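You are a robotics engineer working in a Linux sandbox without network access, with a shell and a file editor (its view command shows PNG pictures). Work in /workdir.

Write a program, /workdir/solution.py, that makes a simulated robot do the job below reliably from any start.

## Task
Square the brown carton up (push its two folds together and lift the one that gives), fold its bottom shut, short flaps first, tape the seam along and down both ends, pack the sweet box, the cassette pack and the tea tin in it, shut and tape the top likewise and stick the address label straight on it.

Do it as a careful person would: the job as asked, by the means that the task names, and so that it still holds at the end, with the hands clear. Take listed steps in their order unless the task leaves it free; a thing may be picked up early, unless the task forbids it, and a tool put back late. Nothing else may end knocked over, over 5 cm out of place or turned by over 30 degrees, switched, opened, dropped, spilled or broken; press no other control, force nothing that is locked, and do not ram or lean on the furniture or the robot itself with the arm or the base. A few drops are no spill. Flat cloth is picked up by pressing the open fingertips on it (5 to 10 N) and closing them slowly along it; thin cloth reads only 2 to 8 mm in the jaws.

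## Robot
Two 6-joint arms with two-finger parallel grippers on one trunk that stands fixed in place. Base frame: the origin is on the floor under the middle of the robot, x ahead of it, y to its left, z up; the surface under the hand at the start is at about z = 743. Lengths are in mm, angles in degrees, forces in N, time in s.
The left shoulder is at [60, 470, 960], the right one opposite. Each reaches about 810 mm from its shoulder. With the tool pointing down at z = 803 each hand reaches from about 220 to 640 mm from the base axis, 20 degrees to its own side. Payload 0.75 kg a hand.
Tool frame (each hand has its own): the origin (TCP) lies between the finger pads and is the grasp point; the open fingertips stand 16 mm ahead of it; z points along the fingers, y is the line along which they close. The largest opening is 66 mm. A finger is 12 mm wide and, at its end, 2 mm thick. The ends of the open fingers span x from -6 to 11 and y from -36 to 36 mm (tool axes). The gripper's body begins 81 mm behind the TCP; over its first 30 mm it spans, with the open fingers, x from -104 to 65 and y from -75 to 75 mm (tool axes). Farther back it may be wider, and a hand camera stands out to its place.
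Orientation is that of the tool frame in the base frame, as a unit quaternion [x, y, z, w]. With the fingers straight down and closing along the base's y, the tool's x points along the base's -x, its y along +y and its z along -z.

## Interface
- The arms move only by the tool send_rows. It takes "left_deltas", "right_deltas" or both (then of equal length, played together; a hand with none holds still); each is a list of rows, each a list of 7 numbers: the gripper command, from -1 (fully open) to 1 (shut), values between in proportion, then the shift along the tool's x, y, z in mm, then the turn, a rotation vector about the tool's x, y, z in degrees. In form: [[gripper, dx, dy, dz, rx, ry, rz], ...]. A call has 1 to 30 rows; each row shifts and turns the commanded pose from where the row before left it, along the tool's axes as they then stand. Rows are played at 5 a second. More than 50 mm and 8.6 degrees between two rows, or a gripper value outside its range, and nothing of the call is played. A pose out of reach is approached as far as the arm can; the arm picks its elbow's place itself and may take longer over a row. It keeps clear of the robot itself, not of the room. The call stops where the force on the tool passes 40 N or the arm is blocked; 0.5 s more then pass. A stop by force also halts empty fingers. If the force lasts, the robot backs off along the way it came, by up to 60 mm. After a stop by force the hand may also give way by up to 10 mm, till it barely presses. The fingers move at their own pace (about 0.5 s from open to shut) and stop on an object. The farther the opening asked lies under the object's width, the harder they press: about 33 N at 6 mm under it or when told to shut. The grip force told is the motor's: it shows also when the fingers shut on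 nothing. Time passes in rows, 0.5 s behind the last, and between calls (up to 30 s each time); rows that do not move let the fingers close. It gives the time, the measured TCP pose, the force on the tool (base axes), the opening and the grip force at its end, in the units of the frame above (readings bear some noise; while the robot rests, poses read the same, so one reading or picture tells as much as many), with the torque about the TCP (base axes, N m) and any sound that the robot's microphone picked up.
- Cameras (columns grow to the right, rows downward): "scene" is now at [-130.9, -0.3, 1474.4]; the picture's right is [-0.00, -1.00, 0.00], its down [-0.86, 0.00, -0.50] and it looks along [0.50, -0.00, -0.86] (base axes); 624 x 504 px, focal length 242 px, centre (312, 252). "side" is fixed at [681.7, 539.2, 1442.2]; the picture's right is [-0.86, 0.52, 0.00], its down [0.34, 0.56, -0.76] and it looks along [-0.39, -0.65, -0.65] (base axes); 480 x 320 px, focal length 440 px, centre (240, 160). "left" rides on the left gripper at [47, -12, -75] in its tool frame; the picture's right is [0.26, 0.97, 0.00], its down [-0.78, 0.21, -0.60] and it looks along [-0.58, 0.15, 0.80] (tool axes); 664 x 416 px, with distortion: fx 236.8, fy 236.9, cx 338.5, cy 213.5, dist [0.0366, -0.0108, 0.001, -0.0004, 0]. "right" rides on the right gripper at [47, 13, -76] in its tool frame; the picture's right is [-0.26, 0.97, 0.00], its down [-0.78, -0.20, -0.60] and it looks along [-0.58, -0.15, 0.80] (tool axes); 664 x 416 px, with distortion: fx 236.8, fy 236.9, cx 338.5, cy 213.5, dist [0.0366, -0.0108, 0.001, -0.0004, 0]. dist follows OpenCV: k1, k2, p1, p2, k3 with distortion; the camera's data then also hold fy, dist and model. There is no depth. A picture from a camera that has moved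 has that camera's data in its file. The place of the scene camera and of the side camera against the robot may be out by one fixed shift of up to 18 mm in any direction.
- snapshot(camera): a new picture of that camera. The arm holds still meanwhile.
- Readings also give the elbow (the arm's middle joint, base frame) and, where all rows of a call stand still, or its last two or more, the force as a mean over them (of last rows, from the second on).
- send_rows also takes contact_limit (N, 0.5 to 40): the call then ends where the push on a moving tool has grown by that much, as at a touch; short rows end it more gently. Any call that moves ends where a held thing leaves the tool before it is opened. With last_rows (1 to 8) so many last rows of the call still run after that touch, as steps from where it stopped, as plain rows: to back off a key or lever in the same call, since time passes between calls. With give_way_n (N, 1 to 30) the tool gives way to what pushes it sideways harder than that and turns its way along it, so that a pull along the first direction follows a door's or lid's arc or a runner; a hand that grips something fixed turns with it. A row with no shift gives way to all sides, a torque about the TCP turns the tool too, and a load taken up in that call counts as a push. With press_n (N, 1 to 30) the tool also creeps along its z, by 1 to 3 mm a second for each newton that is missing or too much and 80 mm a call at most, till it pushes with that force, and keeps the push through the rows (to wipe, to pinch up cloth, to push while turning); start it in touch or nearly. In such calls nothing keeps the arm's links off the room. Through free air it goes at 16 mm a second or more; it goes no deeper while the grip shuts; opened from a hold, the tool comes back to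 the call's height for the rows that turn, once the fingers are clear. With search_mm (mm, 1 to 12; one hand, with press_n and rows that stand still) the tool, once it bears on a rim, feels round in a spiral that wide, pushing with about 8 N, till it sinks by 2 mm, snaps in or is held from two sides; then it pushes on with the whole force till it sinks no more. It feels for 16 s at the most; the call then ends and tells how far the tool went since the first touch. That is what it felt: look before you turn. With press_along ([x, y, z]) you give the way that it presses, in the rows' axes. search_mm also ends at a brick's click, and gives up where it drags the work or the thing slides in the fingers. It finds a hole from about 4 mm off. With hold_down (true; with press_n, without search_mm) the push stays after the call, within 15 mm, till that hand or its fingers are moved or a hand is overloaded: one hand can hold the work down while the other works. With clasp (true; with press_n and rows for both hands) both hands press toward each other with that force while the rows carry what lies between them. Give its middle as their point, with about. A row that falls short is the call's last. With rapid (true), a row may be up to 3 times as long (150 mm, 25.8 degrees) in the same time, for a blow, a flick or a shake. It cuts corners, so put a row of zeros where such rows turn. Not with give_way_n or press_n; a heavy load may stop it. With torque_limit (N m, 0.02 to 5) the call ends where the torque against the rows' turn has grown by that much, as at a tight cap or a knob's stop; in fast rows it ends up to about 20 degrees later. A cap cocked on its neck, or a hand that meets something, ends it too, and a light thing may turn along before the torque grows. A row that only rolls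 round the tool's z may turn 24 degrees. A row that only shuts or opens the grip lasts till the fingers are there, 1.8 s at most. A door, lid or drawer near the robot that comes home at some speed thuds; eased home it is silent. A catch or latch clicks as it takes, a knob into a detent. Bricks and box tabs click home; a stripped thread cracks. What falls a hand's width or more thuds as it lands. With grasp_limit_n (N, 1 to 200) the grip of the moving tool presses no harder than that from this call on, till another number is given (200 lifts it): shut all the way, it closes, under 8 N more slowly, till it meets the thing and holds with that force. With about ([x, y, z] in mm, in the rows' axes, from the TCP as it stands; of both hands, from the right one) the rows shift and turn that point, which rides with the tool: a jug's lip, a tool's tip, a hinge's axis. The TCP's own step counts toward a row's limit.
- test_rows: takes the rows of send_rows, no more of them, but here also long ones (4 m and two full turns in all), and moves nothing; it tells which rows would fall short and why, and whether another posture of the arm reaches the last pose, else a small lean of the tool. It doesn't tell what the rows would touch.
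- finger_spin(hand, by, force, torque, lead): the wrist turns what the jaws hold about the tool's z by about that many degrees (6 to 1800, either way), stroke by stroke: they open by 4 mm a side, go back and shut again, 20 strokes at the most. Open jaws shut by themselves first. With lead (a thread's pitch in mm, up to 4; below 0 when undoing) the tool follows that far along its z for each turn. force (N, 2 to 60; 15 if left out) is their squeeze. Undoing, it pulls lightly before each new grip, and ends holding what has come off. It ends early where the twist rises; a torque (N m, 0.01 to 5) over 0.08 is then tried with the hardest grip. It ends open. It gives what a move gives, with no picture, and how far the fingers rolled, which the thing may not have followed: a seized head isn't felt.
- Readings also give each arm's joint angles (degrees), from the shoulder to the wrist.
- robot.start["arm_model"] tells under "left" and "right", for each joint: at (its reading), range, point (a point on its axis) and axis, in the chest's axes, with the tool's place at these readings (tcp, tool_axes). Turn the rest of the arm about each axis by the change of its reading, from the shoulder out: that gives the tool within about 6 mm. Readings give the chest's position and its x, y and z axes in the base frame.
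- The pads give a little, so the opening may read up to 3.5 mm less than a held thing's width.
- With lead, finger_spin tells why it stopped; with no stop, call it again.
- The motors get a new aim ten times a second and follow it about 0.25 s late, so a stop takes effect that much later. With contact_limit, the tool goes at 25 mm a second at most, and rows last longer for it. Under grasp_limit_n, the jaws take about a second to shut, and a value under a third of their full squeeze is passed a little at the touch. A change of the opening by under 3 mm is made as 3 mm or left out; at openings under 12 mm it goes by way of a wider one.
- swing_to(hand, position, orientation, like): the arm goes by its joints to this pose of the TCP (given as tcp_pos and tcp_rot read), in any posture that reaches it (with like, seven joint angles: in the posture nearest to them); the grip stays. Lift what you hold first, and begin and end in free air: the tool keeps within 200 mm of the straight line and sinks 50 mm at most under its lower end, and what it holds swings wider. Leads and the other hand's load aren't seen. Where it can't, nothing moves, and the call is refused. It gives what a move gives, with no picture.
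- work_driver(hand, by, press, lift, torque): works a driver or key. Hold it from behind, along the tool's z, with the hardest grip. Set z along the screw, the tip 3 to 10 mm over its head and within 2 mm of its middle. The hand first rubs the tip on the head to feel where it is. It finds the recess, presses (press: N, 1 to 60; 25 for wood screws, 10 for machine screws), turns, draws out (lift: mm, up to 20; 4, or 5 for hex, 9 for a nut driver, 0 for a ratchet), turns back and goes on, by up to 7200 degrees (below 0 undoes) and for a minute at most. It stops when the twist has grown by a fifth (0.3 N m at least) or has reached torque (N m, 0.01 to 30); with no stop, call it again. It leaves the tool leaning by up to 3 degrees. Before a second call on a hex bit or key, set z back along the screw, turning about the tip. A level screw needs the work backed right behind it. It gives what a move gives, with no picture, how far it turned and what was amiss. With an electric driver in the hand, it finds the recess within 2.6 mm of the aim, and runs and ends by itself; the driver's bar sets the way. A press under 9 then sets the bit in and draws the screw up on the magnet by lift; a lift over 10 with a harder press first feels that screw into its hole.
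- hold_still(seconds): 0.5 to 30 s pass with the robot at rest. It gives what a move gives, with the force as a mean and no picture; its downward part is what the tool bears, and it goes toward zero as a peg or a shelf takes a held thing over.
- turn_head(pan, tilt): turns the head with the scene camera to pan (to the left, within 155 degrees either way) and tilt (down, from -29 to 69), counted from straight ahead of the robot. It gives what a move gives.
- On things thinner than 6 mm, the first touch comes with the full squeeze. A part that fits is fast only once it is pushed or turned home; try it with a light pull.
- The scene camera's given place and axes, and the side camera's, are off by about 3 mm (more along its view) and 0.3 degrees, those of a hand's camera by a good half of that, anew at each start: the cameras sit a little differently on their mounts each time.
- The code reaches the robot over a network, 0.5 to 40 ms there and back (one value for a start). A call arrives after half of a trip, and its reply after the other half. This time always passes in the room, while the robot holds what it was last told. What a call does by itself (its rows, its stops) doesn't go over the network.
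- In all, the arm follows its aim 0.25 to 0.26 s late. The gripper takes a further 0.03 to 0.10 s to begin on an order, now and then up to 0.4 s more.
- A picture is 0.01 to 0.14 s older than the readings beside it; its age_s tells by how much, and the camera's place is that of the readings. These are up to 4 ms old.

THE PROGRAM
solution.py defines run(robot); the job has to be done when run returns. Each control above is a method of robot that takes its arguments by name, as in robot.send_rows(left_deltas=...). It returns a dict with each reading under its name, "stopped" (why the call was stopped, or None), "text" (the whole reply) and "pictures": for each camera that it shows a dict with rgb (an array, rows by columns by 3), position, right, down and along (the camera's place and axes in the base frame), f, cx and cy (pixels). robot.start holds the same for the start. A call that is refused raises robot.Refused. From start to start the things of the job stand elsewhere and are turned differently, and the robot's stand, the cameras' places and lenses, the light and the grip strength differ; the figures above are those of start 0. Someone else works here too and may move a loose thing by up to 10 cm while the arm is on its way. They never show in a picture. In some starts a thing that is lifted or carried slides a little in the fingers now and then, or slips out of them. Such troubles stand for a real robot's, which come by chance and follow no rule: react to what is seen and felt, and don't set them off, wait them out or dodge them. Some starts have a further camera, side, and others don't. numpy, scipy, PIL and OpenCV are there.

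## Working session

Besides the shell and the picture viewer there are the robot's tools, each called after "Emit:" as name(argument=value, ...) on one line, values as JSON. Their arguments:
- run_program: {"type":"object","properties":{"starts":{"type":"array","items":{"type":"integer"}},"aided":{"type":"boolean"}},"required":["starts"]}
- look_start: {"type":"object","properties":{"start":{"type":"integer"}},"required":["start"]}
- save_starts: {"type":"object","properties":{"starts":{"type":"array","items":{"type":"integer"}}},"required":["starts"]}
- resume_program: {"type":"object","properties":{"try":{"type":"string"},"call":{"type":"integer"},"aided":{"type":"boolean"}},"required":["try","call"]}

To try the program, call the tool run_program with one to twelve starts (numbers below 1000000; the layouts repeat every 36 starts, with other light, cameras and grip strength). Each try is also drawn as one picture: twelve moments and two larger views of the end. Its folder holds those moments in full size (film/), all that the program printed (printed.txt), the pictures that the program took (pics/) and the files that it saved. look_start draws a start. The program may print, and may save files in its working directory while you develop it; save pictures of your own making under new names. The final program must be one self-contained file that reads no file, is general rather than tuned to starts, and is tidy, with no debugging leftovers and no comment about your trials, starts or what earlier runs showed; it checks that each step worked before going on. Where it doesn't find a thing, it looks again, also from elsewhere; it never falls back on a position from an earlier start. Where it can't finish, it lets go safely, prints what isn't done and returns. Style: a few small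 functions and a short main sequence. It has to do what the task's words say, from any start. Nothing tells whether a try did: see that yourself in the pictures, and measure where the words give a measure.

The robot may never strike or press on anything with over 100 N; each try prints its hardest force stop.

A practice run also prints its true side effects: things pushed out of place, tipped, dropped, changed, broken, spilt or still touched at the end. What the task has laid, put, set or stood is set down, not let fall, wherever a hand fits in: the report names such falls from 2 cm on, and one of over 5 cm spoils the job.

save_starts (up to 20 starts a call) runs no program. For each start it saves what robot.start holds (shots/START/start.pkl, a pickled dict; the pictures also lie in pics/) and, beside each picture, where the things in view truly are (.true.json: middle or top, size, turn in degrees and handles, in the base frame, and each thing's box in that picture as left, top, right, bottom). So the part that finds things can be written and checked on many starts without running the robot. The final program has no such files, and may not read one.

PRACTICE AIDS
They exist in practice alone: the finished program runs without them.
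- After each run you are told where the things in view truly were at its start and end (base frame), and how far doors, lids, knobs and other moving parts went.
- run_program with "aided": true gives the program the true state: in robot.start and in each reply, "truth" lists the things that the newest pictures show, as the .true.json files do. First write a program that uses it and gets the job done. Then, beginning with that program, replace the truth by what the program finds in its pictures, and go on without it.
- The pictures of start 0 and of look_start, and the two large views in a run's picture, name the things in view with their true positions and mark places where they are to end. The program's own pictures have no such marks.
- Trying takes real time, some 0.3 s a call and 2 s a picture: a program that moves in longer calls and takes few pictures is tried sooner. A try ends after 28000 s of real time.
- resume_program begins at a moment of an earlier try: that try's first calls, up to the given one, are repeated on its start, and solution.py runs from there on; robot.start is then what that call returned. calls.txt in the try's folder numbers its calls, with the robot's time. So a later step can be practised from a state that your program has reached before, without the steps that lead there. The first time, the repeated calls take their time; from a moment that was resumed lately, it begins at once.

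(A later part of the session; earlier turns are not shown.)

```bash
cd /workdir; cat src/p1_math.py src/p2_shapes.py
```

```text
"""Make up a flat carton, pack it, tape it and label it with a two-armed robot (mm, degrees, N)."""
import contextlib
import itertools
import re
from collections import namedtuple

import cv2
import numpy as np
from scipy.spatial.transform import Rotation

# ---------------------------------------------------------------- geometry

X, Y, UP = np.eye(3)
ZERO = np.zeros(3)
CORNERS = np.array(list(itertools.product((-1.0, 1.0), repeat=3)))


class Failed(Exception):
    """A step did not work."""


class Refused(Failed):
    """The robot did not take a call."""


class Lost(Failed):
    """A thing is not where it should be."""

    def __init__(self, name):
        super().__init__(f"the {name} is not where it should be")
        self.name = name


def first(entry):
    return entry[0]


def best_of(entries, enough=10, patience=2):
    """The entry with the best rating. The longer the search lasts, the lower a rating is enough to end it."""
    best = None
    for i, entry in enumerate(entries):
        best = max(best or entry, entry, key=first)
        if best[0] > max(enough - i / patience, enough / 2):
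            break
    return best


def norm(v):
    return np.linalg.norm(v, axis=-1)


def unit(v):
    return np.asarray(v, float) / norm(v)


def sin(angle):
    return np.sin(np.radians(angle))


def cos(angle):
    return np.cos(np.radians(angle))


def acos(value):
    return np.degrees(np.arccos(np.clip(value, -1, 1)))


def heading(v):
    return np.degrees(np.arctan2(v[1], v[0]))


def wrap(angle, period=360):
    return (angle + period / 2) % period - period / 2


def rot(vector):
    """The rotation matrix of a rotation vector, or those of a list of them."""
    vector = np.radians(np.asarray(vector, float))
    return cv2.Rodrigues(vector)[0] if vector.ndim == 1 else Rotation.from_rotvec(vector).as_matrix()


def rotvec(R):
    return np.degrees(Rotation.from_matrix(R[:3, :3]).as_rotvec())


def pose(p=ZERO, R=np.eye(3)):
    T = np.zeros(max(np.shape(p)[:-1], R.shape[:-2]) + (4, 4))
    T[..., :3, :3], T[..., :3, 3], T[..., 3, 3] = R, p, 1
    return T


def turn(vector, about=ZERO):
    """The turn by a rotation vector about a point."""
    R = rot(vector)
    return pose(about - R @ about, R)


def inv(T):
    return np.linalg.inv(T)


def apply(T, points):
    points = np.asarray(points, float)
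    return points @ T[..., :3, :3].swapaxes(-1, -2) + (T[..., :3, 3] if points.ndim == 1 else T[..., None, :3, 3])


def axes(z, x):
    """The orientation with this z axis whose x axis is nearest to the given one."""
    z = unit(z)
    y = unit(np.cross(z, x))
    return np.column_stack([np.cross(y, z), y, z])


def between(A, B, shares):
    return pose(A[:3, 3] + np.outer(shares, (B - A)[:3, 3]), A[:3, :3] @ rot(np.outer(shares, rotvec(inv(A) @ B))))


def steps(A, B, length, angle):
    """How many steps of this length and angle lead from one pose to the other."""
    turned = acos((np.sum(A[:3, :3] * B[:3, :3]) - 1) / 2)
    return int(max(norm((A - B)[:3, 3]) / length, turned / angle)) + 1


def shares(count):
    return np.arange(1, count + 1) / count


# ---------------------------------------------------------------- the arms' build

SIDE = {"left": 1, "right": -1}
OTHER = {"left": "right", "right": "left"}
SHOULDER = {hand: np.array([60, 470.0 * side, 960]) for hand, side in SIDE.items()}
UPPER_ARM, FOREARM, HAND, ELBOW_BEND = 305.94, 300.0, 199.8, 11.31
TOOL_AXES = axes(X, -UP)
LOWEST, HIGHEST = np.array([[-100, -95, 28, -166, -99, -166], [120, 65, 168, 166, 120, 166]])


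def links(hand, q):
    """The poses of the upper arm, the forearm, the wrist and the tool, for a posture or a list of them."""
    q = (np.asarray(q) * [-SIDE[hand], 1, 1, -SIDE[hand], 1, -SIDE[hand]]).T[..., None]
    waist = rot(UP * q[0])
    upper = pose(SHOULDER[hand], waist @ rot(Y * (q[1] + ELBOW_BEND - 90)))
    fore = pose(apply(upper, X * UPPER_ARM), waist @ rot(Y * (q[1] + q[2] - 90)) @ rot(X * q[3]))
    wrist = fore @ pose(X * FOREARM, rot(Y * q[4]))
    return upper, fore, wrist, wrist @ pose(X * HAND, rot(X * q[5]) @ TOOL_AXES)


def forward(hand, q):
    return links(hand, q)[3]


def inverse(hand, poses, bend=1):
    """The postures along a list of poses, with the wrist bent down (1) or up (-1)."""
    wrist = poses[:, :3, 3] - HAND * poses[:, :3, 2] - SHOULDER[hand]
    d, waist = np.minimum(norm(wrist), UPPER_ARM + FOREARM), heading(wrist.T)
    lift = acos(wrist[:, 2] / norm(wrist)) - acos((UPPER_ARM**2 + d * d - FOREARM**2) / (2 * UPPER_ARM * d))
    elbow = 180 - acos((UPPER_ARM**2 + FOREARM**2 - d * d) / (2 * UPPER_ARM * FOREARM))
    fore = rot(np.outer(waist, UP)) @ rot(np.outer(lift + elbow - 90, Y))
    M = np.moveaxis(fore.swapaxes(1, 2) @ poses[:, :3, :3] @ TOOL_AXES.T, 0, 2)
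    roll, spin = (np.unwrap(heading(bend * np.array(v)), period=360) for v in ((-M[2, 0], M[1, 0]), (M[0, 2], M[0, 1])))
    short = (norm(wrist) - d) / 2
    q = [waist, lift - ELBOW_BEND, elbow + ELBOW_BEND - short, roll, bend * acos(M[0, 0]), spin]
    return np.column_stack(q) * [-SIDE[hand], 1, 1, -SIDE[hand], 1, -SIDE[hand]]


def shifted(hand, start, shift):
    """The posture that shifts the tool. It turns a little where the joints would have to go far to keep it from turning."""
    q, goal = np.array(start, float), pose(shift) @ forward(hand, start)
    for _ in range(6):
        T = forward(hand, q + np.eye(7, 6, -1))
        now, *nudged = np.hstack([T[:, :3, 3] - goal[:3, 3], 80 * (T - goal)[:, :3, :3].reshape(7, 9)])
        J = np.array(nudged) - now
        q = np.clip(q - np.linalg.solve(J @ J.T + 0.2 * np.eye(6), J @ now + 0.2 * (q - start)), LOWEST, HIGHEST)
    return q


def joint_torques(hand, q, force, point):
    """The torques (N m) with which a point of the tool pushes with this force."""
    upper, fore, wrist, tool = links(hand, q)
    mirror = -SIDE[hand]
    ways = [mirror * UP, upper[:3, 1], upper[:3, 1], mirror * fore[:3, 0], wrist[:3, 1], mirror * wrist[:3, 0]]
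    levers = apply(tool, point) - np.array([upper, upper, fore, wrist, wrist, wrist])[:, :3, 3]
    return np.cross(ways, levers) @ force / 1000


# ---------------------------------------------------------------- shapes

# A block's pose, its half sizes, the lines that show on it, and its colour where that helps to find it.
Part = namedtuple("Part", "T half edges colour")
EDGE_ENDS = [(i, j) for i in range(8) for j in range(i) if bin(i ^ j).count("1") == 1]
NO_EDGES = np.zeros((0, 2, 3))
PURPLE, BLUE, GREEN, RED = (95, 48, 80), (45, 78, 130), (65, 105, 58), (175, 58, 48)
BROWN, BLACK, WHITE = (165, 120, 78), (52, 50, 48), (205, 188, 168)


def block(T, low, high, colour=None):
    low, high = np.array(low, float), np.array(high, float)
    half = np.abs(high - low) / 2
    return Part(T @ pose((low + high) / 2), half, (CORNERS * half)[EDGE_ENDS], colour)


def drum(T, centre, radius, low, high, colour=None, rims=(1,)):
    angles, half = np.linspace(0, 360, 17 if radius > 20 else 11), (high - low) / 2
    ring = np.column_stack([cos(angles), sin(angles), 0 * angles]) * radius / cos(0.42 * angles[1])
    edges = np.concatenate([np.stack([ring[:-1], ring[1:]], 1) + UP * rim * half for rim in rims])
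    return Part(T @ pose([*centre, low + half]), np.array([0.8 * radius, 0.8 * radius, half]), edges, colour)


def balls(radius, *points):
    return np.array([[*point, radius] for point in points], float)


GRIPPER = [((-38, -75, -111), (38, 75, -72)), ((-104, -28, -125), (-38, 28, -75)), ((38, -28, -105), (65, 28, -68))]
LINK_BALLS = [balls(55, (200, 0, 20), (300, 0, 20)), balls(42, *np.outer(range(60, 301, 60), X)),
              balls(38, X * 40, X * 70),
              np.vstack([balls(21, *itertools.product((-19, 19), (-56, -19, 19, 56), [-91])),
                         balls(28, (-80, 0, -100), (-55, 0, -100)), balls(18, (48, 0, -86)),
                         *[balls(0, *itertools.product(*zip(*box))) for box in GRIPPER]])]
BODY_BALLS = sum(map(len, LINK_BALLS))
PLATE_TOP = 833
PLATE = block(pose(), (-310, -605, 770), (176, 605, PLATE_TOP))
TRUNK = [PLATE, block(pose(), (-250, -45, 830), (-160, 45, 1400)), block(pose(), (-250, -70, 1380), (-80, 70, 1550)),
         *[block(pose(place), (-70, -70, -130), (70, 70, 20)) for place in SHOULDER.values()]]


def finger_points(width, side):
    """The corners of a finger in the tool frame."""
    sections = [(16, -6, 7, 2.5), (-38, -12, 22, 25), (-66, -14, 22, 26)]
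    return np.array([[x, side * (width / 2 + y), z] for z, a, b, t in sections for x in (a, b) for y in (0, t)])


def arm_balls(hand, q, width, held):
    """The middles and radii of balls that fill an arm and what it holds, for a list of postures."""
    fingers = [balls(r, (2, side * (width / 2 + y), z)) for side in (1, -1)
               for y, z, r in ((1, 12, 4), (6, -10, 9), (12, -35, 15), (13, -58, 17))]
    sets = [*LINK_BALLS[:3], np.vstack([LINK_BALLS[3], *fingers, held])]
    return np.concatenate([apply(T, s[:, :3]) for T, s in zip(links(hand, q), sets)], 1), np.vstack(sets)[:, 3]


def arm_parts(hand, q):
    upper, fore, wrist, tool = links(hand, q)
    return [block(upper, (-30, -45, -40), (335, 45, 85)), block(fore, (-30, -42, -42), (325, 42, 42)),
            block(wrist, (0, -35, -35), (90, 35, 35)), *[block(tool, *box) for box in GRIPPER]]


def distance(points, parts):
    """How far each point is from the nearest of the parts; below 0 inside of one."""
    nearest = np.full(points.shape[:-1], 999.0)
    for part in parts:
        out = np.abs(apply(inv(part.T), points)) - part.half
        nearest = np.minimum(nearest, norm(np.maximum(out, 0)) + np.minimum(out.max(-1), 0))
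    return nearest


CARD = 3.5                          # the carton's board
LENGTH, WIDTH, FLAP = 220, 150, 75.5
END, FLANK, LID = LENGTH / 2 + CARD, WIDTH / 2 + CARD, 54.7     # from its middle to its outer faces
LONG, SHORT = [0, 2], [1, 3]        # the flaps, counted round the carton
NEAR, FAR = LONG
STAND = 53.5 + FLAP                 # and to the ends of its unfolded flaps


def carton_walls(T, square):
    """Each wall's frame (x along it, y into the carton, z to the upper flaps), half length and half height."""
    corner = T @ pose((-LENGTH / 2 - WIDTH / 2 * cos(square), -WIDTH / 2 * sin(square), 0))
    for length, height, bend in [(LENGTH, 53, square), (WIDTH, 49, 180 - square)] * 2:
        yield corner @ pose((length / 2, -CARD / 2, 0)), length / 2, height
        corner = corner @ pose(X * length, rot(UP * bend))


def carton_parts(T, square, upper, lower):
    """The walls and flaps. upper and lower are the angles of the flaps at either end, or None where that end is taped."""
    ends = {1: upper, -1: lower}
    parts = [block(T, (-END + 3, -FLANK, way * 47), (END - 3, FLANK, way * LID), BROWN) for way in ends if ends[way] is None]
    parts = [part._replace(edges=part.edges[part.edges[..., 2].min(1) > 0]) for part in parts]
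    for i, (wall, length, height) in enumerate(carton_walls(T, square)):
        parts.append(block(wall, (-length, -CARD / 2, -height), (length, CARD / 2, height), BROWN))
        for way in (way for way in ends if ends[way] is not None):
            hinge, half = wall @ pose(UP * way * height, rot(-X * way * ends[way][i])), length - (1, 4)[i % 2]
            parts.append(block(hinge, (-half, -CARD / 2, 0), (half, CARD / 2, way * FLAP), BROWN))
    return parts


GOODS = {"sweet box": (150, 44, 36), "cassette pack": (110, 36, 70), "tea tin": (54, 54, 70)}
ROLLER = np.array([141.0, -51, 29])      # on the tape gun
GUN_BALLS = np.vstack([balls(32, (60, 10, 29), (8, 10, 29), (34, 36, 29), (34, -16, 29)), balls(18, (-140, -17, 29)),
                       balls(29, (128, -40, 29), (90, -30, 29))])
HINGE = np.array([LENGTH + CARD, WIDTH + CARD]) / 2      # how far the short and the long flaps' hinges are from the middle
# How the goods may come to lie after a fall.
TOPPLED = {name: pose((0, GOODS[name][2] / 2, GOODS[name][1] / 2), rot(X * 90)) for name in ("cassette pack", "tea tin")}

OFFERED = pose((0, -38.4, 75))      # the label on its feeder
SHAPES = {
    "sweet box": lambda T: [block(T, (-75, -22, 0), (75, 22, 36), PURPLE)],
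    "cassette pack": lambda T: [block(T, (-55, -18, 0), (55, 18, 70), BLUE)],
    "tea tin": lambda T: [drum(T, (0, 0), 27, 0, 70, GREEN, (1, -1))],
    "tape gun": lambda T: [block(T, (-153, -27.3, 14), (-25.5, -8, 42), RED), drum(T, (35, 8.5), 38.5, 52, 52.5, RED),
                           drum(T, (35, 8.5), 54, 3, 52.5), drum(T, ROLLER[:2], 12, 3, 53)],
    "label": lambda T: [block(T, (-30, -45, 0.2), (30, 45, 0.3), WHITE)],
    "feeder": lambda T: [block(T, (-59.3, -49.5, 0), (59.3, 58, 73.3), BLACK), *SHAPES["label"](T @ OFFERED)],
    "leaflet": lambda T: [block(T @ pose(Y * -92, rot(X * 61.3)), (-211, 0, -0.5), (211, 302, 0), WHITE)],
}
```

```bash
cd /workdir; cat src/p3_vision.py
```

```text
# ---------------------------------------------------------------- matching shapes to pictures


class View:
    """A picture, with the arms' readings at that moment."""

    def __init__(self, camera, picture, joints, widths):
        self.camera, self.picture, self.joints, self.widths = camera, picture, joints, widths
        self.rgb = np.ascontiguousarray(picture["rgb"], np.uint8)
        self.told = pose(picture["position"], axes(picture["along"], picture["right"]))
        self.blurs, self.mask = {}, None

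    def place(self, state):
        """Where the camera truly is."""
        error = state[self.camera + " camera"]
        if self.camera == "scene":
            return pose(self.told[:3, 3] + error[:3], rot(error[3:]) @ self.told[:3, :3])
        hand, q = self.camera, self.joints[self.camera]
        return forward(hand, q + state[hand]) @ inv(forward(hand, q)) @ self.told @ pose(error[:3], rot(error[3:]))

    def pixels(self, points):
        """The pixels of points given in the camera's axes."""
        c, z = self.picture, np.maximum(points[..., 2], 1.0)
        x, y = points[..., 0] / z, points[..., 1] / z
        if c.get("dist") is not None:
            r = np.minimum(x * x + y * y, 3.0)
            bulge = 1 + c["dist"][0] * r + c["dist"][1] * r * r
            x, y = x * bulge + c["dist"][3] * r, y * bulge + c["dist"][2] * r
        return np.clip(np.stack([c["cx"] + c["f"] * x, c["cy"] + c.get("fy", c["f"]) * y], -1) - 0.5, -9000, 9000)

    def project(self, state, points):
        return self.pixels(apply(inv(self.place(state)), points))

    def blurred(self, sigma):
        if sigma not in self.blurs:
            self.blurs[sigma] = cv2.GaussianBlur(np.sqrt(self.rgb.astype(np.float32) + 10) / 6, (0, 0), sigma)
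        return self.blurs[sigma]

    def clear(self, state):
        """The mask of the pixels that no arm hides."""
        if self.mask is not None:
            return self.mask
        mask = np.zeros(self.rgb.shape[:2], np.uint8)
        mask[2:-2, 2:-2] = 1
        for hand in SIDE:
            q = self.joints[hand] + state[hand]
            hulls = [apply(forward(hand, q), finger_points(self.widths[hand], side)) for side in (1, -1)]
            if hand != self.camera:
                hulls += [apply(part.T, CORNERS * part.half) for part in arm_parts(hand, q)]
            for hull in hulls:
                hull = apply(inv(self.place(state)), hull)
                if hull[:, 2].min() > 5:
                    cv2.fillConvexPoly(mask, cv2.convexHull(self.pixels(hull).astype(np.int32)), 0)
        self.mask = cv2.erode(mask, np.ones((3, 3) if self.camera == "scene" else (15, 15), np.uint8))
        return self.mask


def sample(image, uv):
    flat = uv.reshape(-1, 2).astype(np.float32)
    grid = np.resize(flat, (len(flat) // 1000 + 1, 1000, 2))
    values = cv2.remap(image, grid, None, cv2.INTER_LINEAR, borderMode=cv2.BORDER_REPLICATE)
    return values.reshape(-1, *image.shape[2:])[:len(flat)].reshape(uv.shape[:-1] + image.shape[2:])


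def hidden(eye, points, parts):
    result = np.zeros(points.shape[:-1], bool)
    for part in parts:
        start, half = apply(inv(part.T), eye), part.half - 0.3
        if half.min() > 0:
            ray = apply(inv(part.T), points) - start + 1e-9
            a, b = (-half - start) / ray, (half - start) / ray
            enter, leave = np.minimum(a, b).max(-1), np.maximum(a, b).min(-1)
            result |= (enter < leave) & (enter > 0) & (enter < 1)
    return result


def seen_strokes(view, state, parts, others=(), pixels=10, masked=True):
    """Short pieces of the parts' edges that are in sight: the part of each, and its ends on that part."""
    eye, owners, ends = view.place(state)[:3, 3], [], [NO_EDGES]
    for i, part in enumerate(parts):
        for a, b in part.edges:
            away = norm(apply(part.T, (a + b) / 2) - eye)
            size = max(min(12, away / 15), pixels * away / view.picture["f"])
            if norm(b - a) > 6:
                cuts = np.linspace(a, b, max(1, round(norm(b - a) / size)) + 1)
                ends.append(np.stack([cuts[:-1], cuts[1:]], 1) / part.half)
                owners += [i] * (len(cuts) - 1)
    owners, ends = np.array(owners, int), np.concatenate(ends)
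    world = stroke_ends(parts, owners, ends)
    local = apply(inv(view.place(state)), world)
    uv = view.pixels(local)
    keep = (local[..., 2].min(1) > 15) & (norm(uv[:, 1] - uv[:, 0]) > 2) & ~hidden(eye, world.mean(1), [*parts, *others])
    if masked:
        keep &= sample(view.clear(state), uv).all(1)
    return owners[keep], ends[keep]


def stroke_ends(parts, owners, ends):
    T = np.array([part.T * (*part.half, 1) for part in parts])[owners]
    return np.einsum("nij,nkj->nki", T[:, :3, :3], ends) + T[:, None, :3, 3]


def across(uv, count=5):
    """Points along strokes given by their ends, and the strokes' normals."""
    way = uv[..., 1, :] - uv[..., 0, :]
    points = uv[..., :1, :] + way[..., None, :] * np.linspace(0.1, 0.9, count)[:, None]
    return points, way[..., ::-1] * (1, -1) / (norm(way)[..., None] + 1e-6)


def edge_score(view, uv, sigma):
    """For each stroke, how clearly (0 to 1) the picture has an edge along it."""
    points, normal = across(uv, 3)
    reach, image = normal[..., None, :] * (0.5 + sigma), view.blurred(sigma)
    steps = sample(image, points + reach) - sample(image, points - reach)
    mean = steps.mean(-2)
    strength = np.maximum(norm(mean) - 0.8 * norm(steps - mean[..., None, :]).mean(-1), 0)
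    return strength / (strength + 0.08)


def likeness(view, uv, colour):
    """How like the colour (0 to 1) these pixels are, in any light."""
    ratio = 2 * np.log(sample(view.blurred(0.7), uv) * 6 / np.sqrt(np.add(colour, 10)))
    light = ratio.mean(-1, keepdims=True)
    return np.exp(-((ratio - light) ** 2).sum(-1) / 0.09 - light[..., 0] ** 2 / 0.6)


def find_edges(view, uv, reach):
    """For each stroke the nearest clear edge: a point on it, its normal and a weight."""
    points, normal = across(uv, 7)
    offsets = np.arange(-reach - 1.5, reach + 1.6, 0.5)
    profile = sample(view.blurred(0.7), points[:, None] + offsets[:, None, None] * normal[:, None, None]).mean(2)
    slope, offsets = norm(profile[:, 2:] ** 2 - profile[:, :-2] ** 2), offsets[2:-2]
    slope /= 2 * profile.mean((1, 2))[:, None]
    before, peak, after = slope[:, :-2], slope[:, 1:-1], slope[:, 2:]
    merit = ((peak >= before) & (peak > after)) * peak / (peak + 0.06) * np.exp(-0.7 * (offsets / reach) ** 2)
    pick = np.arange(len(uv)), merit.argmax(1)
    fine = 0.25 * (after[pick] - before[pick]) / (np.abs(2 * peak[pick] - before[pick] - after[pick]) + 1e-6)
    weight = np.clip((peak[pick] - 0.015) / 0.04, 0, 1) * (merit[pick] > 0)
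    return uv.mean(1) + normal * (offsets[pick[1]] + np.clip(fine, -1, 1))[:, None], normal, weight


def fit_edges(views, state, shape, priors, others=(), reaches=(4, 3, 2, 1.5)):
    """Adjust the entries of state named in priors (mean, spread) till shape() lies on the pictures' edges.

    Gives, for each view, the share of the strokes that met an edge."""
    slots = [(name, i) for name, (_, spread) in priors.items() for i in np.flatnonzero(spread)]
    mean, spread = (np.array([priors[name][k][i] for name, i in slots], float) for k in (0, 1))
    for reach in reaches:
        parts = shape()
        strokes = [seen_strokes(view, state, parts, others) for view in views]
        found = [find_edges(view, view.project(state, stroke_ends(parts, *s)), reach)
                 for view, s in zip(views, strokes)]

        def misses():
            now = shape()
            return np.concatenate([((view.project(state, stroke_ends(now, *s)).mean(1) - f[0]) * f[1]).sum(1)
                                   for view, s, f in zip(views, strokes, found)])

        miss, weight, columns = misses(), np.concatenate([f[2] for f in found]), []
        for name, i in slots:
            state[name][i] += 0.02
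            columns.append((misses() - miss) / 0.02)
            state[name][i] -= 0.02
        J, step = np.array(columns).T, np.zeros(len(slots))
        pull = (np.array([state[name][i] for name, i in slots]) - mean) / spread**2
        for scale in np.geomspace(reach, 0.25 * reach, 6):
            w = weight / (1 + ((miss + J @ step) / scale) ** 2) ** 2
            step = -np.linalg.solve(J.T @ (J * w[:, None]) + np.diag(spread**-2.0), J.T @ (w * miss) + pull)
        for (name, i), change in zip(slots, step):
            state[name][i] += change
    met = np.split(weight * (np.abs(miss + J @ step) < 1), np.cumsum([len(f[2]) for f in found])[:-1])
    return np.array([m.sum() / (len(m) + 3) for m in met])


def match(view, state, parts, others, shifts, blur):
    """How well (0 to 1) the parts match the picture by edges and colour when they are moved by each of the shifts."""
    def mean_in_sight(values, points):
        seen = ~hidden(view.place(state)[:3, 3], points, others) * sample(view.clear(state), view.project(state, points))
        return (values * seen).sum(1) / (seen.sum(1) + 0.1 * seen.shape[1] + 0.1)

    inside = 0.75 * CORNERS if len(parts) > 1 else np.vstack([CORNERS * (share, 0.75, 0.75) for share in (0.2, 0.5, 0.75, 0.9)])
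    spots = [(apply(part.T, inside * part.half) + shifts[:, None], part.colour) for part in parts if part.colour]
    colours = mean_in_sight(np.hstack([likeness(view, view.project(state, points), colour) for points, colour in spots]),
                            np.hstack([points for points, _ in spots]))
    likely, edges = colours >= 0.75 * colours.max(), np.zeros(len(shifts))
    ends = stroke_ends(parts, *seen_strokes(view, state, parts, (), 9 * blur, masked=False))
    if len(ends):
        ends = ends[::len(ends) // 120 + 1] + shifts[likely, None, None]
        edges[likely] = mean_in_sight(edge_score(view, view.project(state, ends), blur), ends.mean(2))
    return edges * np.sqrt(colours)


def search(score, start, spread, count=300, rounds=6):
    """The best of clouds of trial values that close in on the highest score."""
    random = np.random.default_rng(0)
    mean, cover, best = np.array(start, float), np.diag(np.square(spread, dtype=float)), np.array(start, float)
    for _ in range(rounds):
        trials = np.vstack([best, random.multivariate_normal(mean, cover, count)])
        elite = trials[np.argsort(-score(trials))[:max(8, count // 15)]]
        cover = 0.5 * (elite - mean).T @ (elite - mean) / len(elite) + 0.5 * np.atleast_2d(np.cov(elite.T))
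        best, mean = elite[0], elite.mean(0)
    return best
```

```bash
cd /workdir; cat src/p4_arms.py
```

```text
# ---------------------------------------------------------------- moving the arms

LAG = np.array([0.1, 0.95, 0.42, 0.2, 0.22, 0.2])    # how far each joint trails its command by friction
GIVE = np.array([0.39, 0.36, 0.2, 0.9, 0.25, 2.5])   # how far each gives way per N m
MARGIN = 25                                          # kept round the arms on free ways

# A pose of the tool, the force with which one of its points is to push, and the jaws' opening.
Aim = namedtuple("Aim", "T force point width", defaults=(ZERO, ZERO, None))
# What a hand holds, the tool's pose on it, its weight and, in the tool frame, balls that fill it, its middle and its top.
Load = namedtuple("Load", "name grip weight balls middle top")
NO_LOAD = Load(None, None, 0, np.zeros((0, 4)), ZERO, ZERO)


def load_of(name, grip):
    weight, body = (5, GUN_BALLS) if name == "tape gun" else (1, balls(3, *(CORNERS + UP) * GOODS[name] / 2 + UP * 12 * (CORNERS < 0)))
    return Load(name, grip, weight, np.column_stack([apply(inv(grip), body[:, :3]), body[:, 3]]), apply(inv(grip), (20, 0, 29)), grip[2, :3])


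class Arm:
    """An arm: where it is meant to be, and what its soft joints have to be told for that."""

    def __init__(self, hand, state, reading):
        self.hand, self.state, self.bias, self.lag, self.load = hand, state, np.zeros(6), LAG.copy(), NO_LOAD
        self.width, self.exact = reading[hand + "_width"], False
        self.read(reading)
        self.meant, self.sent, self.sent_pose, self.way, self.force = self.joints, self.joints, self.told, np.zeros(6), ZERO

    def read(self, reading):
        self.joints = np.delete(np.array(reading[self.hand + "_joint angles"], float), 2)
        self.opening = reading[self.hand + "_width"]
        self.told = pose(reading[self.hand + "_tcp_pos"], Rotation.from_quat(reading[self.hand + "_tcp_rot"]).as_matrix())

    @property
    def q(self):
        return self.meant + self.state[self.hand]

    @property
    def aim(self):
        return forward(self.hand, self.q)

    @property
    def tool(self):
        """Where the tool truly is."""
        return forward(self.hand, self.joints + self.state[self.hand])

    def posture(self, T):
        """The posture for a pose that is nearest to the present one."""
        options = [self.q + wrap(inverse(self.hand, T[None], bend)[0] - self.q) for bend in (1, -1)]
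        return min(options, key=lambda q: norm(q - self.q) - 20 * min(leeway(q), 0))

    def balls(self, postures, width=None):
        return arm_balls(self.hand, postures, self.opening if width is None else width, self.load.balls)

    def command(self, q, force=ZERO, point=ZERO):
        """The joint command that takes the arm on to this posture, pushing with this force."""
        self.way = np.clip(self.way + (q - self.q) * 10, -1, 1)
        self.meant, self.force = q - self.state[self.hand], force
        torque = joint_torques(self.hand, q, force, point)
        torque += joint_torques(self.hand, q, UP * self.load.weight, self.load.middle)
        return np.clip(self.meant + self.lag * self.way + self.bias + GIVE * torque, LOWEST - 4, HIGHEST + 4)

    def line(self, aim, count):
        """Commands and openings for a straight way in so many steps."""
        postures = inverse(self.hand, between(self.aim, aim.T, shares(count)), np.sign(self.q[4]))
        if leeway(postures) < -8 or np.abs(postures[0] - self.q).max() > 170:
            raise Failed(f"the {self.hand} arm does not reach")
        forces = self.force + np.outer(shares(count), aim.force - self.force)
        widths = np.linspace(self.width, self.width if aim.width is None else aim.width, count + 1)[1:]
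        self.width = widths[-1]
        return [(self.command(q, force, aim.point), width) for q, force, width in zip(postures, forces, widths)]

    def row(self, sent, width):
        step = inv(self.sent_pose) @ forward(self.hand, sent)
        self.sent, self.sent_pose = sent, forward(self.hand, sent)
        return [float(v) for v in (np.clip(1 - width / 33, -1, 1), *step[:3, 3], *rotvec(step))]


def rows_needed(hand, a, b):
    return max(steps(forward(hand, a), forward(hand, b), 40, 6.5), int(np.abs(b - a).max() / 12) + 1)


def glide(a, b, step):
    """Postures from one to another, by about so many millimetres."""
    return a + np.outer(shares(int(np.abs((b - a) * [10, 10, 8, 4, 6, 4]).max() / step) + 1), b - a)


def leeway(postures):
    """How near the joints come to their ends."""
    return min((postures - LOWEST).min(), (HIGHEST - postures).min())


def dense(poses, length, angle):
    return np.concatenate([[poses[0]], *[between(A, B, shares(steps(A, B, length, angle))) for A, B in zip(poses, poses[1:])]])


class Arms:
    """Both arms, with straight moves and free ways round what obstacles() lists."""

    def __init__(self, robot, state, obstacles):
        self.robot, self.state, self.obstacles = robot, state, obstacles
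        self.arm = {hand: Arm(hand, state, robot.start) for hand in SIDE}

    def __getitem__(self, hand):
        return self.arm[hand]

    def call(self, control, **arguments):
        """Gives why the call was stopped, where that does no harm."""
        try:
            reading = getattr(self.robot, control)(**arguments)
        except self.robot.Refused as refusal:
            raise Refused(str(refusal)) from None
        trouble = reading["stopped"] or next((key for key in reading if "out of reach" in key), None)
        for arm in self.arm.values():
            arm.read(reading)
            if trouble and (arm.hand + "_deltas" in arguments or arm.hand == arguments.get("hand")):
                arm.sent, arm.sent_pose, arm.exact = arm.joints, arm.told, False
        emptied = [hand for hand in SIDE if trouble and "the held thing left" in trouble and (f"({hand} hand)" in trouble or hand == arguments.get("hand"))]
        if trouble and not emptied:
            raise Failed(trouble)
        for hand, arm in self.arm.items():
            if arm.load.name and (hand in emptied or arm.opening < arm.width + 2):
                name, arm.load = arm.load.name, NO_LOAD
                raise Lost(name)
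        return trouble

    def play(self, commands, **options):
        """Send the hands' lists of joint commands and openings as rows."""
        moments, last = [], {hand: self[hand].sent for hand in commands}
        for moment in zip(*commands.values()):
            moment = dict(zip(commands, moment))
            count = max(rows_needed(hand, last[hand], sent) for hand, (sent, _) in moment.items())
            moments += [{hand: (last[hand] + share * (sent - last[hand]), width) for hand, (sent, width) in moment.items()}
                        for share in shares(count)]
            last = {hand: sent for hand, (sent, _) in moment.items()}
        for i in range(0, len(moments), 30):
            rows = {hand + "_deltas": [self[hand].row(*m[hand]) for m in moments[i:i + 30]] for hand in commands}
            stop = self.call("send_rows", **rows, **options)
            if stop:
                done = i + int(re.search(r"\d+", stop)[0])
                return self.play({hand: [m[hand] for m in moments[max(done - 1, 1):]] for hand in commands})

    def move(self, step=30, **paths):
        """Move one hand or both in straight lines, by so many millimetres a row."""
        commands = {hand: [] for hand in paths}
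        for moment in zip(*paths.values()):
            count = max(steps(self[hand].aim, aim.T, step, 2 + step / 6) for hand, aim in zip(paths, moment))
            for hand, aim in zip(paths, moment):
                commands[hand] += self[hand].line(aim, count)
        self.play(commands)

    def follow(self, paths, **legs):
        """Run these legs of the hands' paths, each by so many millimetres a row. The leg "near" ends in free air."""
        for leg, step in legs.items():
            moves = {hand: path[leg] for hand, path in paths.items() if leg in path}
            self.move(step, **moves)
            if leg == "near":
                self.learn(*moves)

    def grip(self, hand, width, force=200):
        self[hand].width = width
        self.play({hand: [(self[hand].sent, width)] * 2}, grasp_limit_n=force)
        return self[hand].opening

    def ease(self, hand):
        """Stop pushing, and let go of what is pinched."""
        arm = self[hand]
        if not arm.load.name and arm.width > 10:
            arm.width = max(arm.width, 50)
        self.play({hand: [(arm.command(arm.joints + self.state[hand]), arm.width)]})

    def wait(self, seconds):
        self.call("hold_still", seconds=seconds)

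    def learn(self, *hands):
        """In free air: make up from now on for what the joints fall short by."""
        for hand in hands:
            arm = self[hand]
            short = np.clip(arm.meant - arm.joints, -1.5, 1.5)
            arm.bias, arm.lag = arm.bias + 0.6 * short, arm.lag + 0.25 * short * arm.way

    def room(self, hand, postures, parts):
        """For each posture and ball of an arm, the distance to the parts and to the other arm."""
        other = self[OTHER[hand]]
        (middles, radii), (places, sizes) = self[hand].balls(postures), other.balls([other.q])
        room = np.minimum(distance(middles, parts), (norm(middles[:, :, None] - places[0]) - sizes).min(2))
        return room - radii, middles

    def rate(self, hand, path, parts, load=NO_LOAD):
        """How well an arm can follow a path (below 0: not at all), and its postures on the way."""
        aims = [aim for leg in path.values() for aim in leg]
        ratings, poses = [], dense([aim.T for aim in aims], 40, 15)
        for bend in (1, -1):
            postures = inverse(hand, poses, bend)
            rating = min(leeway(postures), 12)
            if rating > -6:
                swing = np.abs(np.diff(postures[:, 3], prepend=postures[0, 3])).max()
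                middles, radii = arm_balls(hand, postures, max(aim.width or 0 for aim in aims), load.balls)
                height = (middles[..., 2] - radii)[:, :BODY_BALLS].min() - self.state["table"][3]
                rating = min(rating, (distance(middles, parts) - radii - 5).min() / 2, height, (90 - swing) / 5, np.abs(postures[:, 4]).min() - 5)
            ratings.append((rating - np.abs(postures[:, 3]).max() / 100, postures))
        return max(ratings, key=first)

    def choose(self, hand, paths, parts, load=NO_LOAD):
        """The best of some paths, earlier ones being liked better: its rating, the postures on it and the path."""
        return best_of((*self.rate(hand, path, parts, load), path) for path in paths)

    def route(self, hand, goal, but):
        """Postures through which an arm gets to the goal without touching anything."""
        arm, parts, random = self[hand], self.obstacles(*but), np.random.default_rng(0)
        end_room, end_places = self.room(hand, np.array([arm.q, goal]), parts)

        def clear(a, b, margin):
            postures = glide(a, b, 25)
            room, places = self.room(hand, postures, parts)
            needed = np.where(norm(places[:, None] - end_places) < 130, end_room - 4, margin).min(1)
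            tops = forward(hand, postures)[:, 2, :3] @ arm.load.top
            return (room >= np.minimum(needed, margin)).all() and tops.min() > -0.25

        if clear(arm.q, goal, MARGIN):
            return [goal]
        for margin in (MARGIN, MARGIN / 3):
            shifts = [UP * 70, UP * 150, UP * 250, *random.normal((-40, 0, 130), 90, (8, 3))]
            outs, ins = ([end, *[q for q in (shifted(hand, end, s) for s in shifts) if clear(end, q, margin)]]
                         for end in (arm.q, goal))
            ways = [[a, b] for a in outs for b in ins]
            for _ in range(150):
                a, b = random.choice(outs), random.choice(ins)
                ways.append([a, np.clip(random.normal((a + b) / 2 - [0, 20, 0, 0, 0, 0], 25), LOWEST, HIGHEST), b])
            for way in sorted(ways, key=lambda way: norm(np.diff([arm.q, *way, goal], axis=0)).sum()):
                if all(clear(a, b, margin) for a, b in zip(way, way[1:])):
                    return [*way, goal]
        raise Failed(f"the {hand} arm finds no free way")

    def jump(self, hand, sent):
        """Go to a nearby command by the joints. Unlike rows this gets through a straight wrist, and leaves no doubt where the command is."""
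        arm, T = self[hand], forward(hand, sent)
        try:
            self.call("swing_to", hand=hand, position=T[:3, 3].tolist(), like=np.insert(sent, 2, 0).tolist(),
                      orientation=Rotation.from_matrix(T[:3, :3]).as_quat().tolist())
            arm.sent, arm.sent_pose, arm.exact = sent, T, True
        except Refused:
            self.play({hand: [(sent, arm.width)]})

    def swing(self, hand, goals, step=40):
        """Move an arm through some postures."""
        arm, rows = self[hand], []
        for a, b in zip([arm.q, *goals], goals):
            commands = [(arm.command(q), arm.width) for q in glide(a, b, step)]
            for straight, group in itertools.groupby(commands, lambda command: abs(command[0][4]) < 10):
                if straight:
                    self.play({hand: rows})
                    rows = []
                    for sent, _ in list(group)[::-8][::-1]:
                        self.jump(hand, sent)
                else:
                    rows += group
        self.play({hand: rows})

    def travel(self, hand, goal, width=None, but=()):
        """Take an arm to a posture by a free way."""
        arm = self[hand]
        if width is not None and width < arm.width:
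            self.grip(hand, width)
        self.swing(hand, self.route(hand, goal, but), 25 if arm.load.weight else 40)
        if not arm.exact:
            self.jump(hand, arm.sent)
        self.learn(hand)
        if width is not None and width > arm.width:
            self.grip(hand, width)
```

```bash
cd /workdir; cat src/p5_cell.py
```

```text
# ---------------------------------------------------------------- what is known of the work

PARK = np.array([-10, -35, 125, 0, 70, 0.0])
SURVEY = np.array([[0, -5, 105, 0, 80, 0], [0, -15, 115, 40, 80, -60], [5, 0, 135, 75, 65, 40], [25, 15, 90, 45, 70, 90],
                   [50, 30, 70, 0, 65, -100], [70, 0, 110, -20, 40, -10], [75, -10, 138, -70, 45, 60],
                   [10, -15, 140, -100, -45, -90.0]])
# Where the things are looked for: the middle of a region, its half sizes, and their turns.
ANYWHERE = (480, -200), (300, 660)
REGIONS = {"sweet box": (*ANYWHERE, range(0, 180, 10)), "cassette pack": (*ANYWHERE, range(0, 180, 10)), "tea tin": (*ANYWHERE, [0]),
           "tape gun": (*ANYWHERE, range(-180, 180, 8)), "feeder": (*ANYWHERE, range(-180, 1, 12)),
           "carton": ((450, -130), (220, 320), range(-135, -40, 3)), "leaflet": ((740, -250), (170, 350), range(-125, -55, 3)),
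           "table": ((580, -230), (140, 330), range(-116, -64, 2))}
THINGS = [name for name in REGIONS if name != "table"]
UNSEEN = [block(pose((520, 0, 750), rot(Y * 36)), (0, -900, 0), (200, 300, 335)), block(pose(), (0, -2000, 0), (2000, 2000, 830))]


def grid(x, y, step):
    """Level shifts of up to so much either way."""
    return np.array([(*place, 0) for place in itertools.product(*(np.arange(-(r // step), r // step + 1) * step for r in (x, y)))], float)


class Cell:
    """The table and the things on it. Their state is x, y, turn and height; that of the arms and cameras is their error."""

    def __init__(self, robot):
        self.robot = robot
        self.errors = {name: np.zeros(6) for name in ("left", "right", "left camera", "right camera", "scene camera")}
        self.state = {name: np.zeros(6) for name in self.errors}
        self.state.update(table=np.array([550, -200, -90, 741.0]), square=np.array([2.0]), flaps=np.zeros(4), slip=np.zeros(6))
        self.lying, self.flipped, self.taped, self.toppled, self.wood, self.views = True, False, False, {}, None, []
        self.arms = Arms(robot, self.state, self.obstacles)

    def spot(self, place):
        x, y, turned, height = (*place, 0)[:4]
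        return pose((x, y, height + self.state["table"][3]), rot(UP * turned))

    def place(self, T):
        return np.array([*T[:2, 3], heading(T[:3, 0]), T[2, 3] - self.state["table"][3]])

    def frame(self, name):
        for arm in self.arms.arm.values():
            if arm.load.name == name:
                return arm.tool @ pose(self.state["slip"][:3], rot(self.state["slip"][3:])) @ inv(arm.load.grip)
        T, square = self.spot(self.state[name]), self.state["square"][0]
        if name != "carton":
            return T @ TOPPLED[name] if self.toppled.get(name) else T
        if self.lying:
            return T @ pose((WIDTH / 2 * cos(square), 0, WIDTH / 2 * sin(square) + CARD), rot(X * 90))
        return T @ pose(UP * (LID if self.flipped else STAND))

    def parts(self, name):
        if name == "plate":
            return [PLATE]
        if name == "table":
            return [block(self.spot(self.state[name][:3]), (-584, -346, -25), (584, 346, 0), self.wood)]
        if name == "carton":
            return carton_parts(self.frame(name), self.state["square"][0], None if self.taped else self.state["flaps"],
                                None if self.flipped else np.zeros(4))
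        return SHAPES[name](self.frame(name))

    def obstacles(self, *but):
        if self.wood is None:
            return TRUNK + UNSEEN
        table, but = self.spot(self.state["table"][:3]), [*but, *[self.arms[hand].load.name for hand in SIDE]]
        walls = [block(table, (-900, 360, 0), (900, 900, 900)), block(table, (610, -346, 0), (900, 900, 900))]
        return TRUNK + walls + [part for name in REGIONS if name in self.state and name not in but for part in self.parts(name)]

    def snap(self, camera):
        picture = self.robot.snapshot(camera=camera)["pictures"][camera]
        return View(camera, picture, *({hand: getattr(self.arms[hand], key) for hand in SIDE} for key in ("joints", "opening")))

    def fit(self, views, names, spreads, reaches=(4, 3, 2, 1.5)):
        priors = {name: (self.errors.get(name, self.state[name]), spread) for name, spread in spreads.items()}
        return fit_edges(views, self.state, lambda: [part for name in names for part in self.parts(name)],
                         priors, self.obstacles("table", *names), reaches)

    def score(self, views, name, shifts=ZERO[None], coarse=1):
        """How well a thing matches the pictures when it is moved by each of the shifts."""
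        parts, others = self.parts(name), self.obstacles("table", name) if name in THINGS else [PLATE]
        blurs = [0.7 * coarse ** (1 if view.camera == "scene" else 3) for view in views]
        return norm(np.column_stack([match(view, self.state, parts, others, shifts, blur) for view, blur in zip(views, blurs)]))

    def scan(self, views, name, middle, size, turns):
        """The places in a region where a thing matches the pictures best. Of many pictures, the first one makes the short list."""
        state, found, region = self.state, [], grid(*size, 12)
        taken = np.array([ZERO, *[apply(self.frame(other), UP * 5) for other in THINGS if other in state and other != name]])
        height = state[name][3] if name in state else 0
        for turned in turns:
            state[name] = np.array([*middle, turned, height], float)
            shifts = region[distance(taken - region[:, None], self.parts(name)).min(1) > 4]
            rough = self.score(views if len(views) <= 3 else views[:1], name, shifts, 2)
            short = np.argsort(-rough)[:40]
            shifts = (shifts[short, None] + 3 * CORNERS[::2] * (1, 1, 0)).reshape(-1, 3)
            scores = np.repeat(rough[short], 4) + self.score(views, name, shifts, 1.15)
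            found.append((-scores.max(), state[name] + [*shifts[scores.argmax()], 0]))
        return [place for _, place in sorted(found, key=first)[:4]]

    def fit_best(self, views, name, guesses, spreads, reaches=(4, 3, 2, 1.5), doubt=0):
        """Fit a thing from some guesses of the first entry of spreads, and keep the best fit. One far from the first guess is doubted."""
        before, key, fitted = {key: self.state[key] for key in spreads}, next(iter(spreads)), []
        for guess in guesses:
            self.state.update({key: np.array(value, float) for key, value in {**before, key: guess}.items()})
            self.fit(views, [name], spreads, reaches)
            trust = 1 - doubt * min(norm(self.state[key] - guesses[0]) / 60, 1)
            fitted.append((trust * self.score(views, name)[0], {key: self.state[key] for key in spreads}))
        score, best = max(fitted, key=first)
        self.state.update(best)
        return score

    def find(self, views, name, *region):
        """Search a region for a thing."""
        return self.fit_best(views, name, self.scan(views, name, *region), {name: (20, 20, 8, 0)})

    def track(self, views, name):
        """Search round the place where a thing is expected. The arms' errors may give a little, to be right just there."""
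        expected, turns = self.state[name], np.array([0] if name == "tea tin" else [-14, -7, 0, 7, 14])
        spreads = {name: (12, 12, 5 * turns.any(), 0), **{view.camera: [0.15] * 6 for view in views if view.camera in SIDE}}
        if name == "carton" and self.state["square"][0] > 3 and not self.taped:
            spreads.update(square=[0 if self.flipped else 4], flaps=[0 if self.lying else 6, 0] * 2)
        guesses = self.scan(views, name, expected[:2], (132, 132), expected[2] + turns)
        return self.fit_best(views, name, [expected, *guesses[:3]], spreads, (8, 5, 3, 2), 0.15)

    def track_opened(self, views):
        """Track the lying carton, which may have sprung back by any angle."""
        before, fitted = dict(self.state), []
        for angle in (89, 75, 60, 47, 35, 23, 11):
            self.state.update(before, square=np.array([angle], float))
            fitted.append((self.track(views, "carton"), dict(self.state)))
        score, best = max(fitted, key=first)
        self.state.update(best)
        return score

    def track_flaps(self, views, before):
        """Each flap is where it is expected, halfway there or where it was before."""
        for flap in np.flatnonzero(np.abs(self.state["flaps"] - before) > 25):
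            flaps = self.state["flaps"]
            guesses = [flaps + share * (before - flaps) * (np.arange(4) == flap) for share in (0, 0.5, 1)]
            self.fit_best(views, "carton", guesses, {"flaps": [8] * 4}, (6, 3), 0.04)

    def align(self, hand, views):
        """Find roughly by how much an arm's joints are misread."""
        parts = [part for name in THINGS for part in self.parts(name)]
        for blur, spread in ((5, 2.5), (2.5, 1)):
            strokes = [stroke_ends(parts, *seen_strokes(view, self.state, parts, TRUNK, 6 * blur)) for view in views]

            def score(errors):
                total = np.zeros(len(errors))
                for view, ends in zip(views, strokes):
                    places = forward(hand, view.joints[hand] + errors) @ inv(forward(hand, view.joints[hand])) @ view.told
                    uv = view.pixels(apply(inv(places), ends[::len(ends) // 100 + 1].reshape(-1, 3)))
                    total += edge_score(view, uv.reshape(len(errors), -1, 2, 2), blur).sum(1)
                return total

            self.state[hand] = search(score, self.state[hand], spread * np.array([0.6, 0.5, 0.5, 1, 1, 1]))

    def calibrate(self, views):
        """Find the things. Then fit them, the table's height and the errors of the arms and cameras to all pictures at once."""
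        self.wood = tuple(np.median(sample(views[0].rgb, views[0].project(self.state, (520, -200, 740) + grid(150, 400, 20))), 0))
        for name, region in REGIONS.items():
            self.find(views[:1], name, *region)
        places = {name: (20, 20, 5 * (name != "tea tin"), 0) for name in THINGS}
        places.update({"table": (0, 0, 0, 10), "scene camera": [9] * 3 + [0.3] * 3})
        self.fit(views[:1], [*THINGS, "plate"], places, (6, 4, 3, 2))
        for hand in SIDE:
            self.align(hand, [view for view in views if view.camera == hand])
            places.update({hand: (1.5, 0.7, 0.7, 3, 3, 3), hand + " camera": [2] * 3 + [0.2] * 3})
        self.fit(views, [*THINGS, "plate"], places, (12, 10, 8, 5, 4))
        for name in THINGS:
            if name == "carton" or self.score(views, name)[0] < 0.6:
                self.find(views, name, *REGIONS[name])
        self.find(views[:1], "table", *REGIONS["table"])
        met = self.fit(views, [*THINGS, "plate"], places, (5, 3, 2))
        self.errors = {name: self.state[name].copy() for name in self.errors}
        return met.mean()

    def survey(self):
        """Look at the table with the head and, from many sides, with both hands."""
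        self.arms.call("turn_head", pan=-10, tilt=52)
        for hand in SIDE:
            self.arms.travel(hand, PARK, 66)
        views = [self.snap("scene")]
        for hand in SIDE:
            for posture in SURVEY:
                self.arms.travel(hand, posture)
                views.append(self.snap(hand))
            self.arms.travel(hand, PARK)
        if self.calibrate(views) < 0.15:
            raise Failed("the things on the table are not made out")

    def locate(self, name, *hands):
        """Look where a thing is now, with the head and these hands."""
        self.views, expected = [self.snap(camera) for camera in ("scene", *hands)], self.state[name]
        opened = name == "carton" and self.lying and self.state["square"][0] > 3
        self.sure = self.track_opened(self.views) if opened else self.track(self.views, name)
        if self.sure < 0.25:
            self.state[name] = expected
            raise Lost(name)

    def seek(self, views, name):
        """Search the table and the robot's plate for a thing that may have fallen."""
        found, turns = [], range(0, 180, 15) if name in GOODS else self.state[name][2] + np.arange(-48, 49, 6)
        regions = {0: ANYWHERE, PLATE_TOP - self.state["table"][3]: ((30, 0), (140, 380))}
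        for toppled, height in itertools.product({False, name in TOPPLED}, regions if name in GOODS else [0]):
            self.toppled[name], self.state[name] = toppled, np.array([0, 0, 0, height])
            score = self.find(views, name, *regions[height], range(0, 360, 8) if name == "tape gun" else turns)
            found.append((score, toppled, self.state[name]))
        score, self.toppled[name], self.state[name] = max(found, key=first)
        if name in GOODS and distance(apply(self.spot(self.state[name]), UP * 5), self.parts("carton")) < 4:
            self.state[name][3] = 9
        return score

    def recover(self, name, hand):
        """Look all over for a lost thing, from more and more sides."""
        views, expected = [self.snap(camera) for camera in ("scene", hand)], self.state[name]
        for posture in SURVEY[3:7]:
            if self.seek(views, name) > 0.3:
                return
            self.state[name] = expected
            self.arms.travel(hand, posture)
            views = [self.snap(camera) for camera in (hand, "scene")]
        raise Failed(f"the {name} is not to be found")

    def tape_gaps(self):
        """How far from the seam's middle, along it and on down the ends, the newest pictures show no tape. It is redder than the card."""
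        B, way = self.frame("carton"), np.arange(-END - 52, END + 53, 2)
        down, seen = np.maximum(np.abs(way) - END, 0), np.abs(np.abs(way) - END) < 9
        points = np.stack(np.broadcast_arrays(np.clip(way, -END, END), np.c_[[-12, 12, -50, -38, 38, 50]], LID - down), -1)
        for view in self.views:
            uv, eye = view.project(self.state, apply(B, points)), inv(B) @ view.place(self.state)
            red = np.log(sample(view.blurred(0.7), uv)) @ (2, 0, -2)
            in_sight = sample(view.clear(self.state), uv)[2:].any(0) & ((down == 0) | (np.sign(way) * eye[0, 3] > END))
            seen |= in_sight & (red[:2].min(0) - red[2:].max(0) > 0.2)
        return np.abs(way[~seen])

    def locate_held(self, hand):
        """Look how the load sits in a hand."""
        self.track_held([self.snap(camera) for camera in (hand, "scene")], self.arms[hand])

    def track_held(self, views, arm):
        name, slides, guesses = arm.load.name, grid(21, 21, 3)[:, [0, 2, 1]], [np.zeros(6)]
        for pitch in (-4, 0, 4):
            self.state["slip"][4] = pitch
            scores = self.score(views[:1], name, slides @ arm.tool[:3, :3].T, 1.8) * (1 - norm(slides) / 200)
            guesses.append([*slides[scores.argmax()], 0, pitch, 0])
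        self.fit_best(views, name, guesses, {"slip": (3, 1, 3, 1, 1.5, 1), arm.hand: [0.15] * 6}, (12, 8, 5, 3), 0.3)
        arm.load = load_of(name, inv(self.frame(name)) @ arm.tool)
        self.state["slip"] = np.zeros(6)
```

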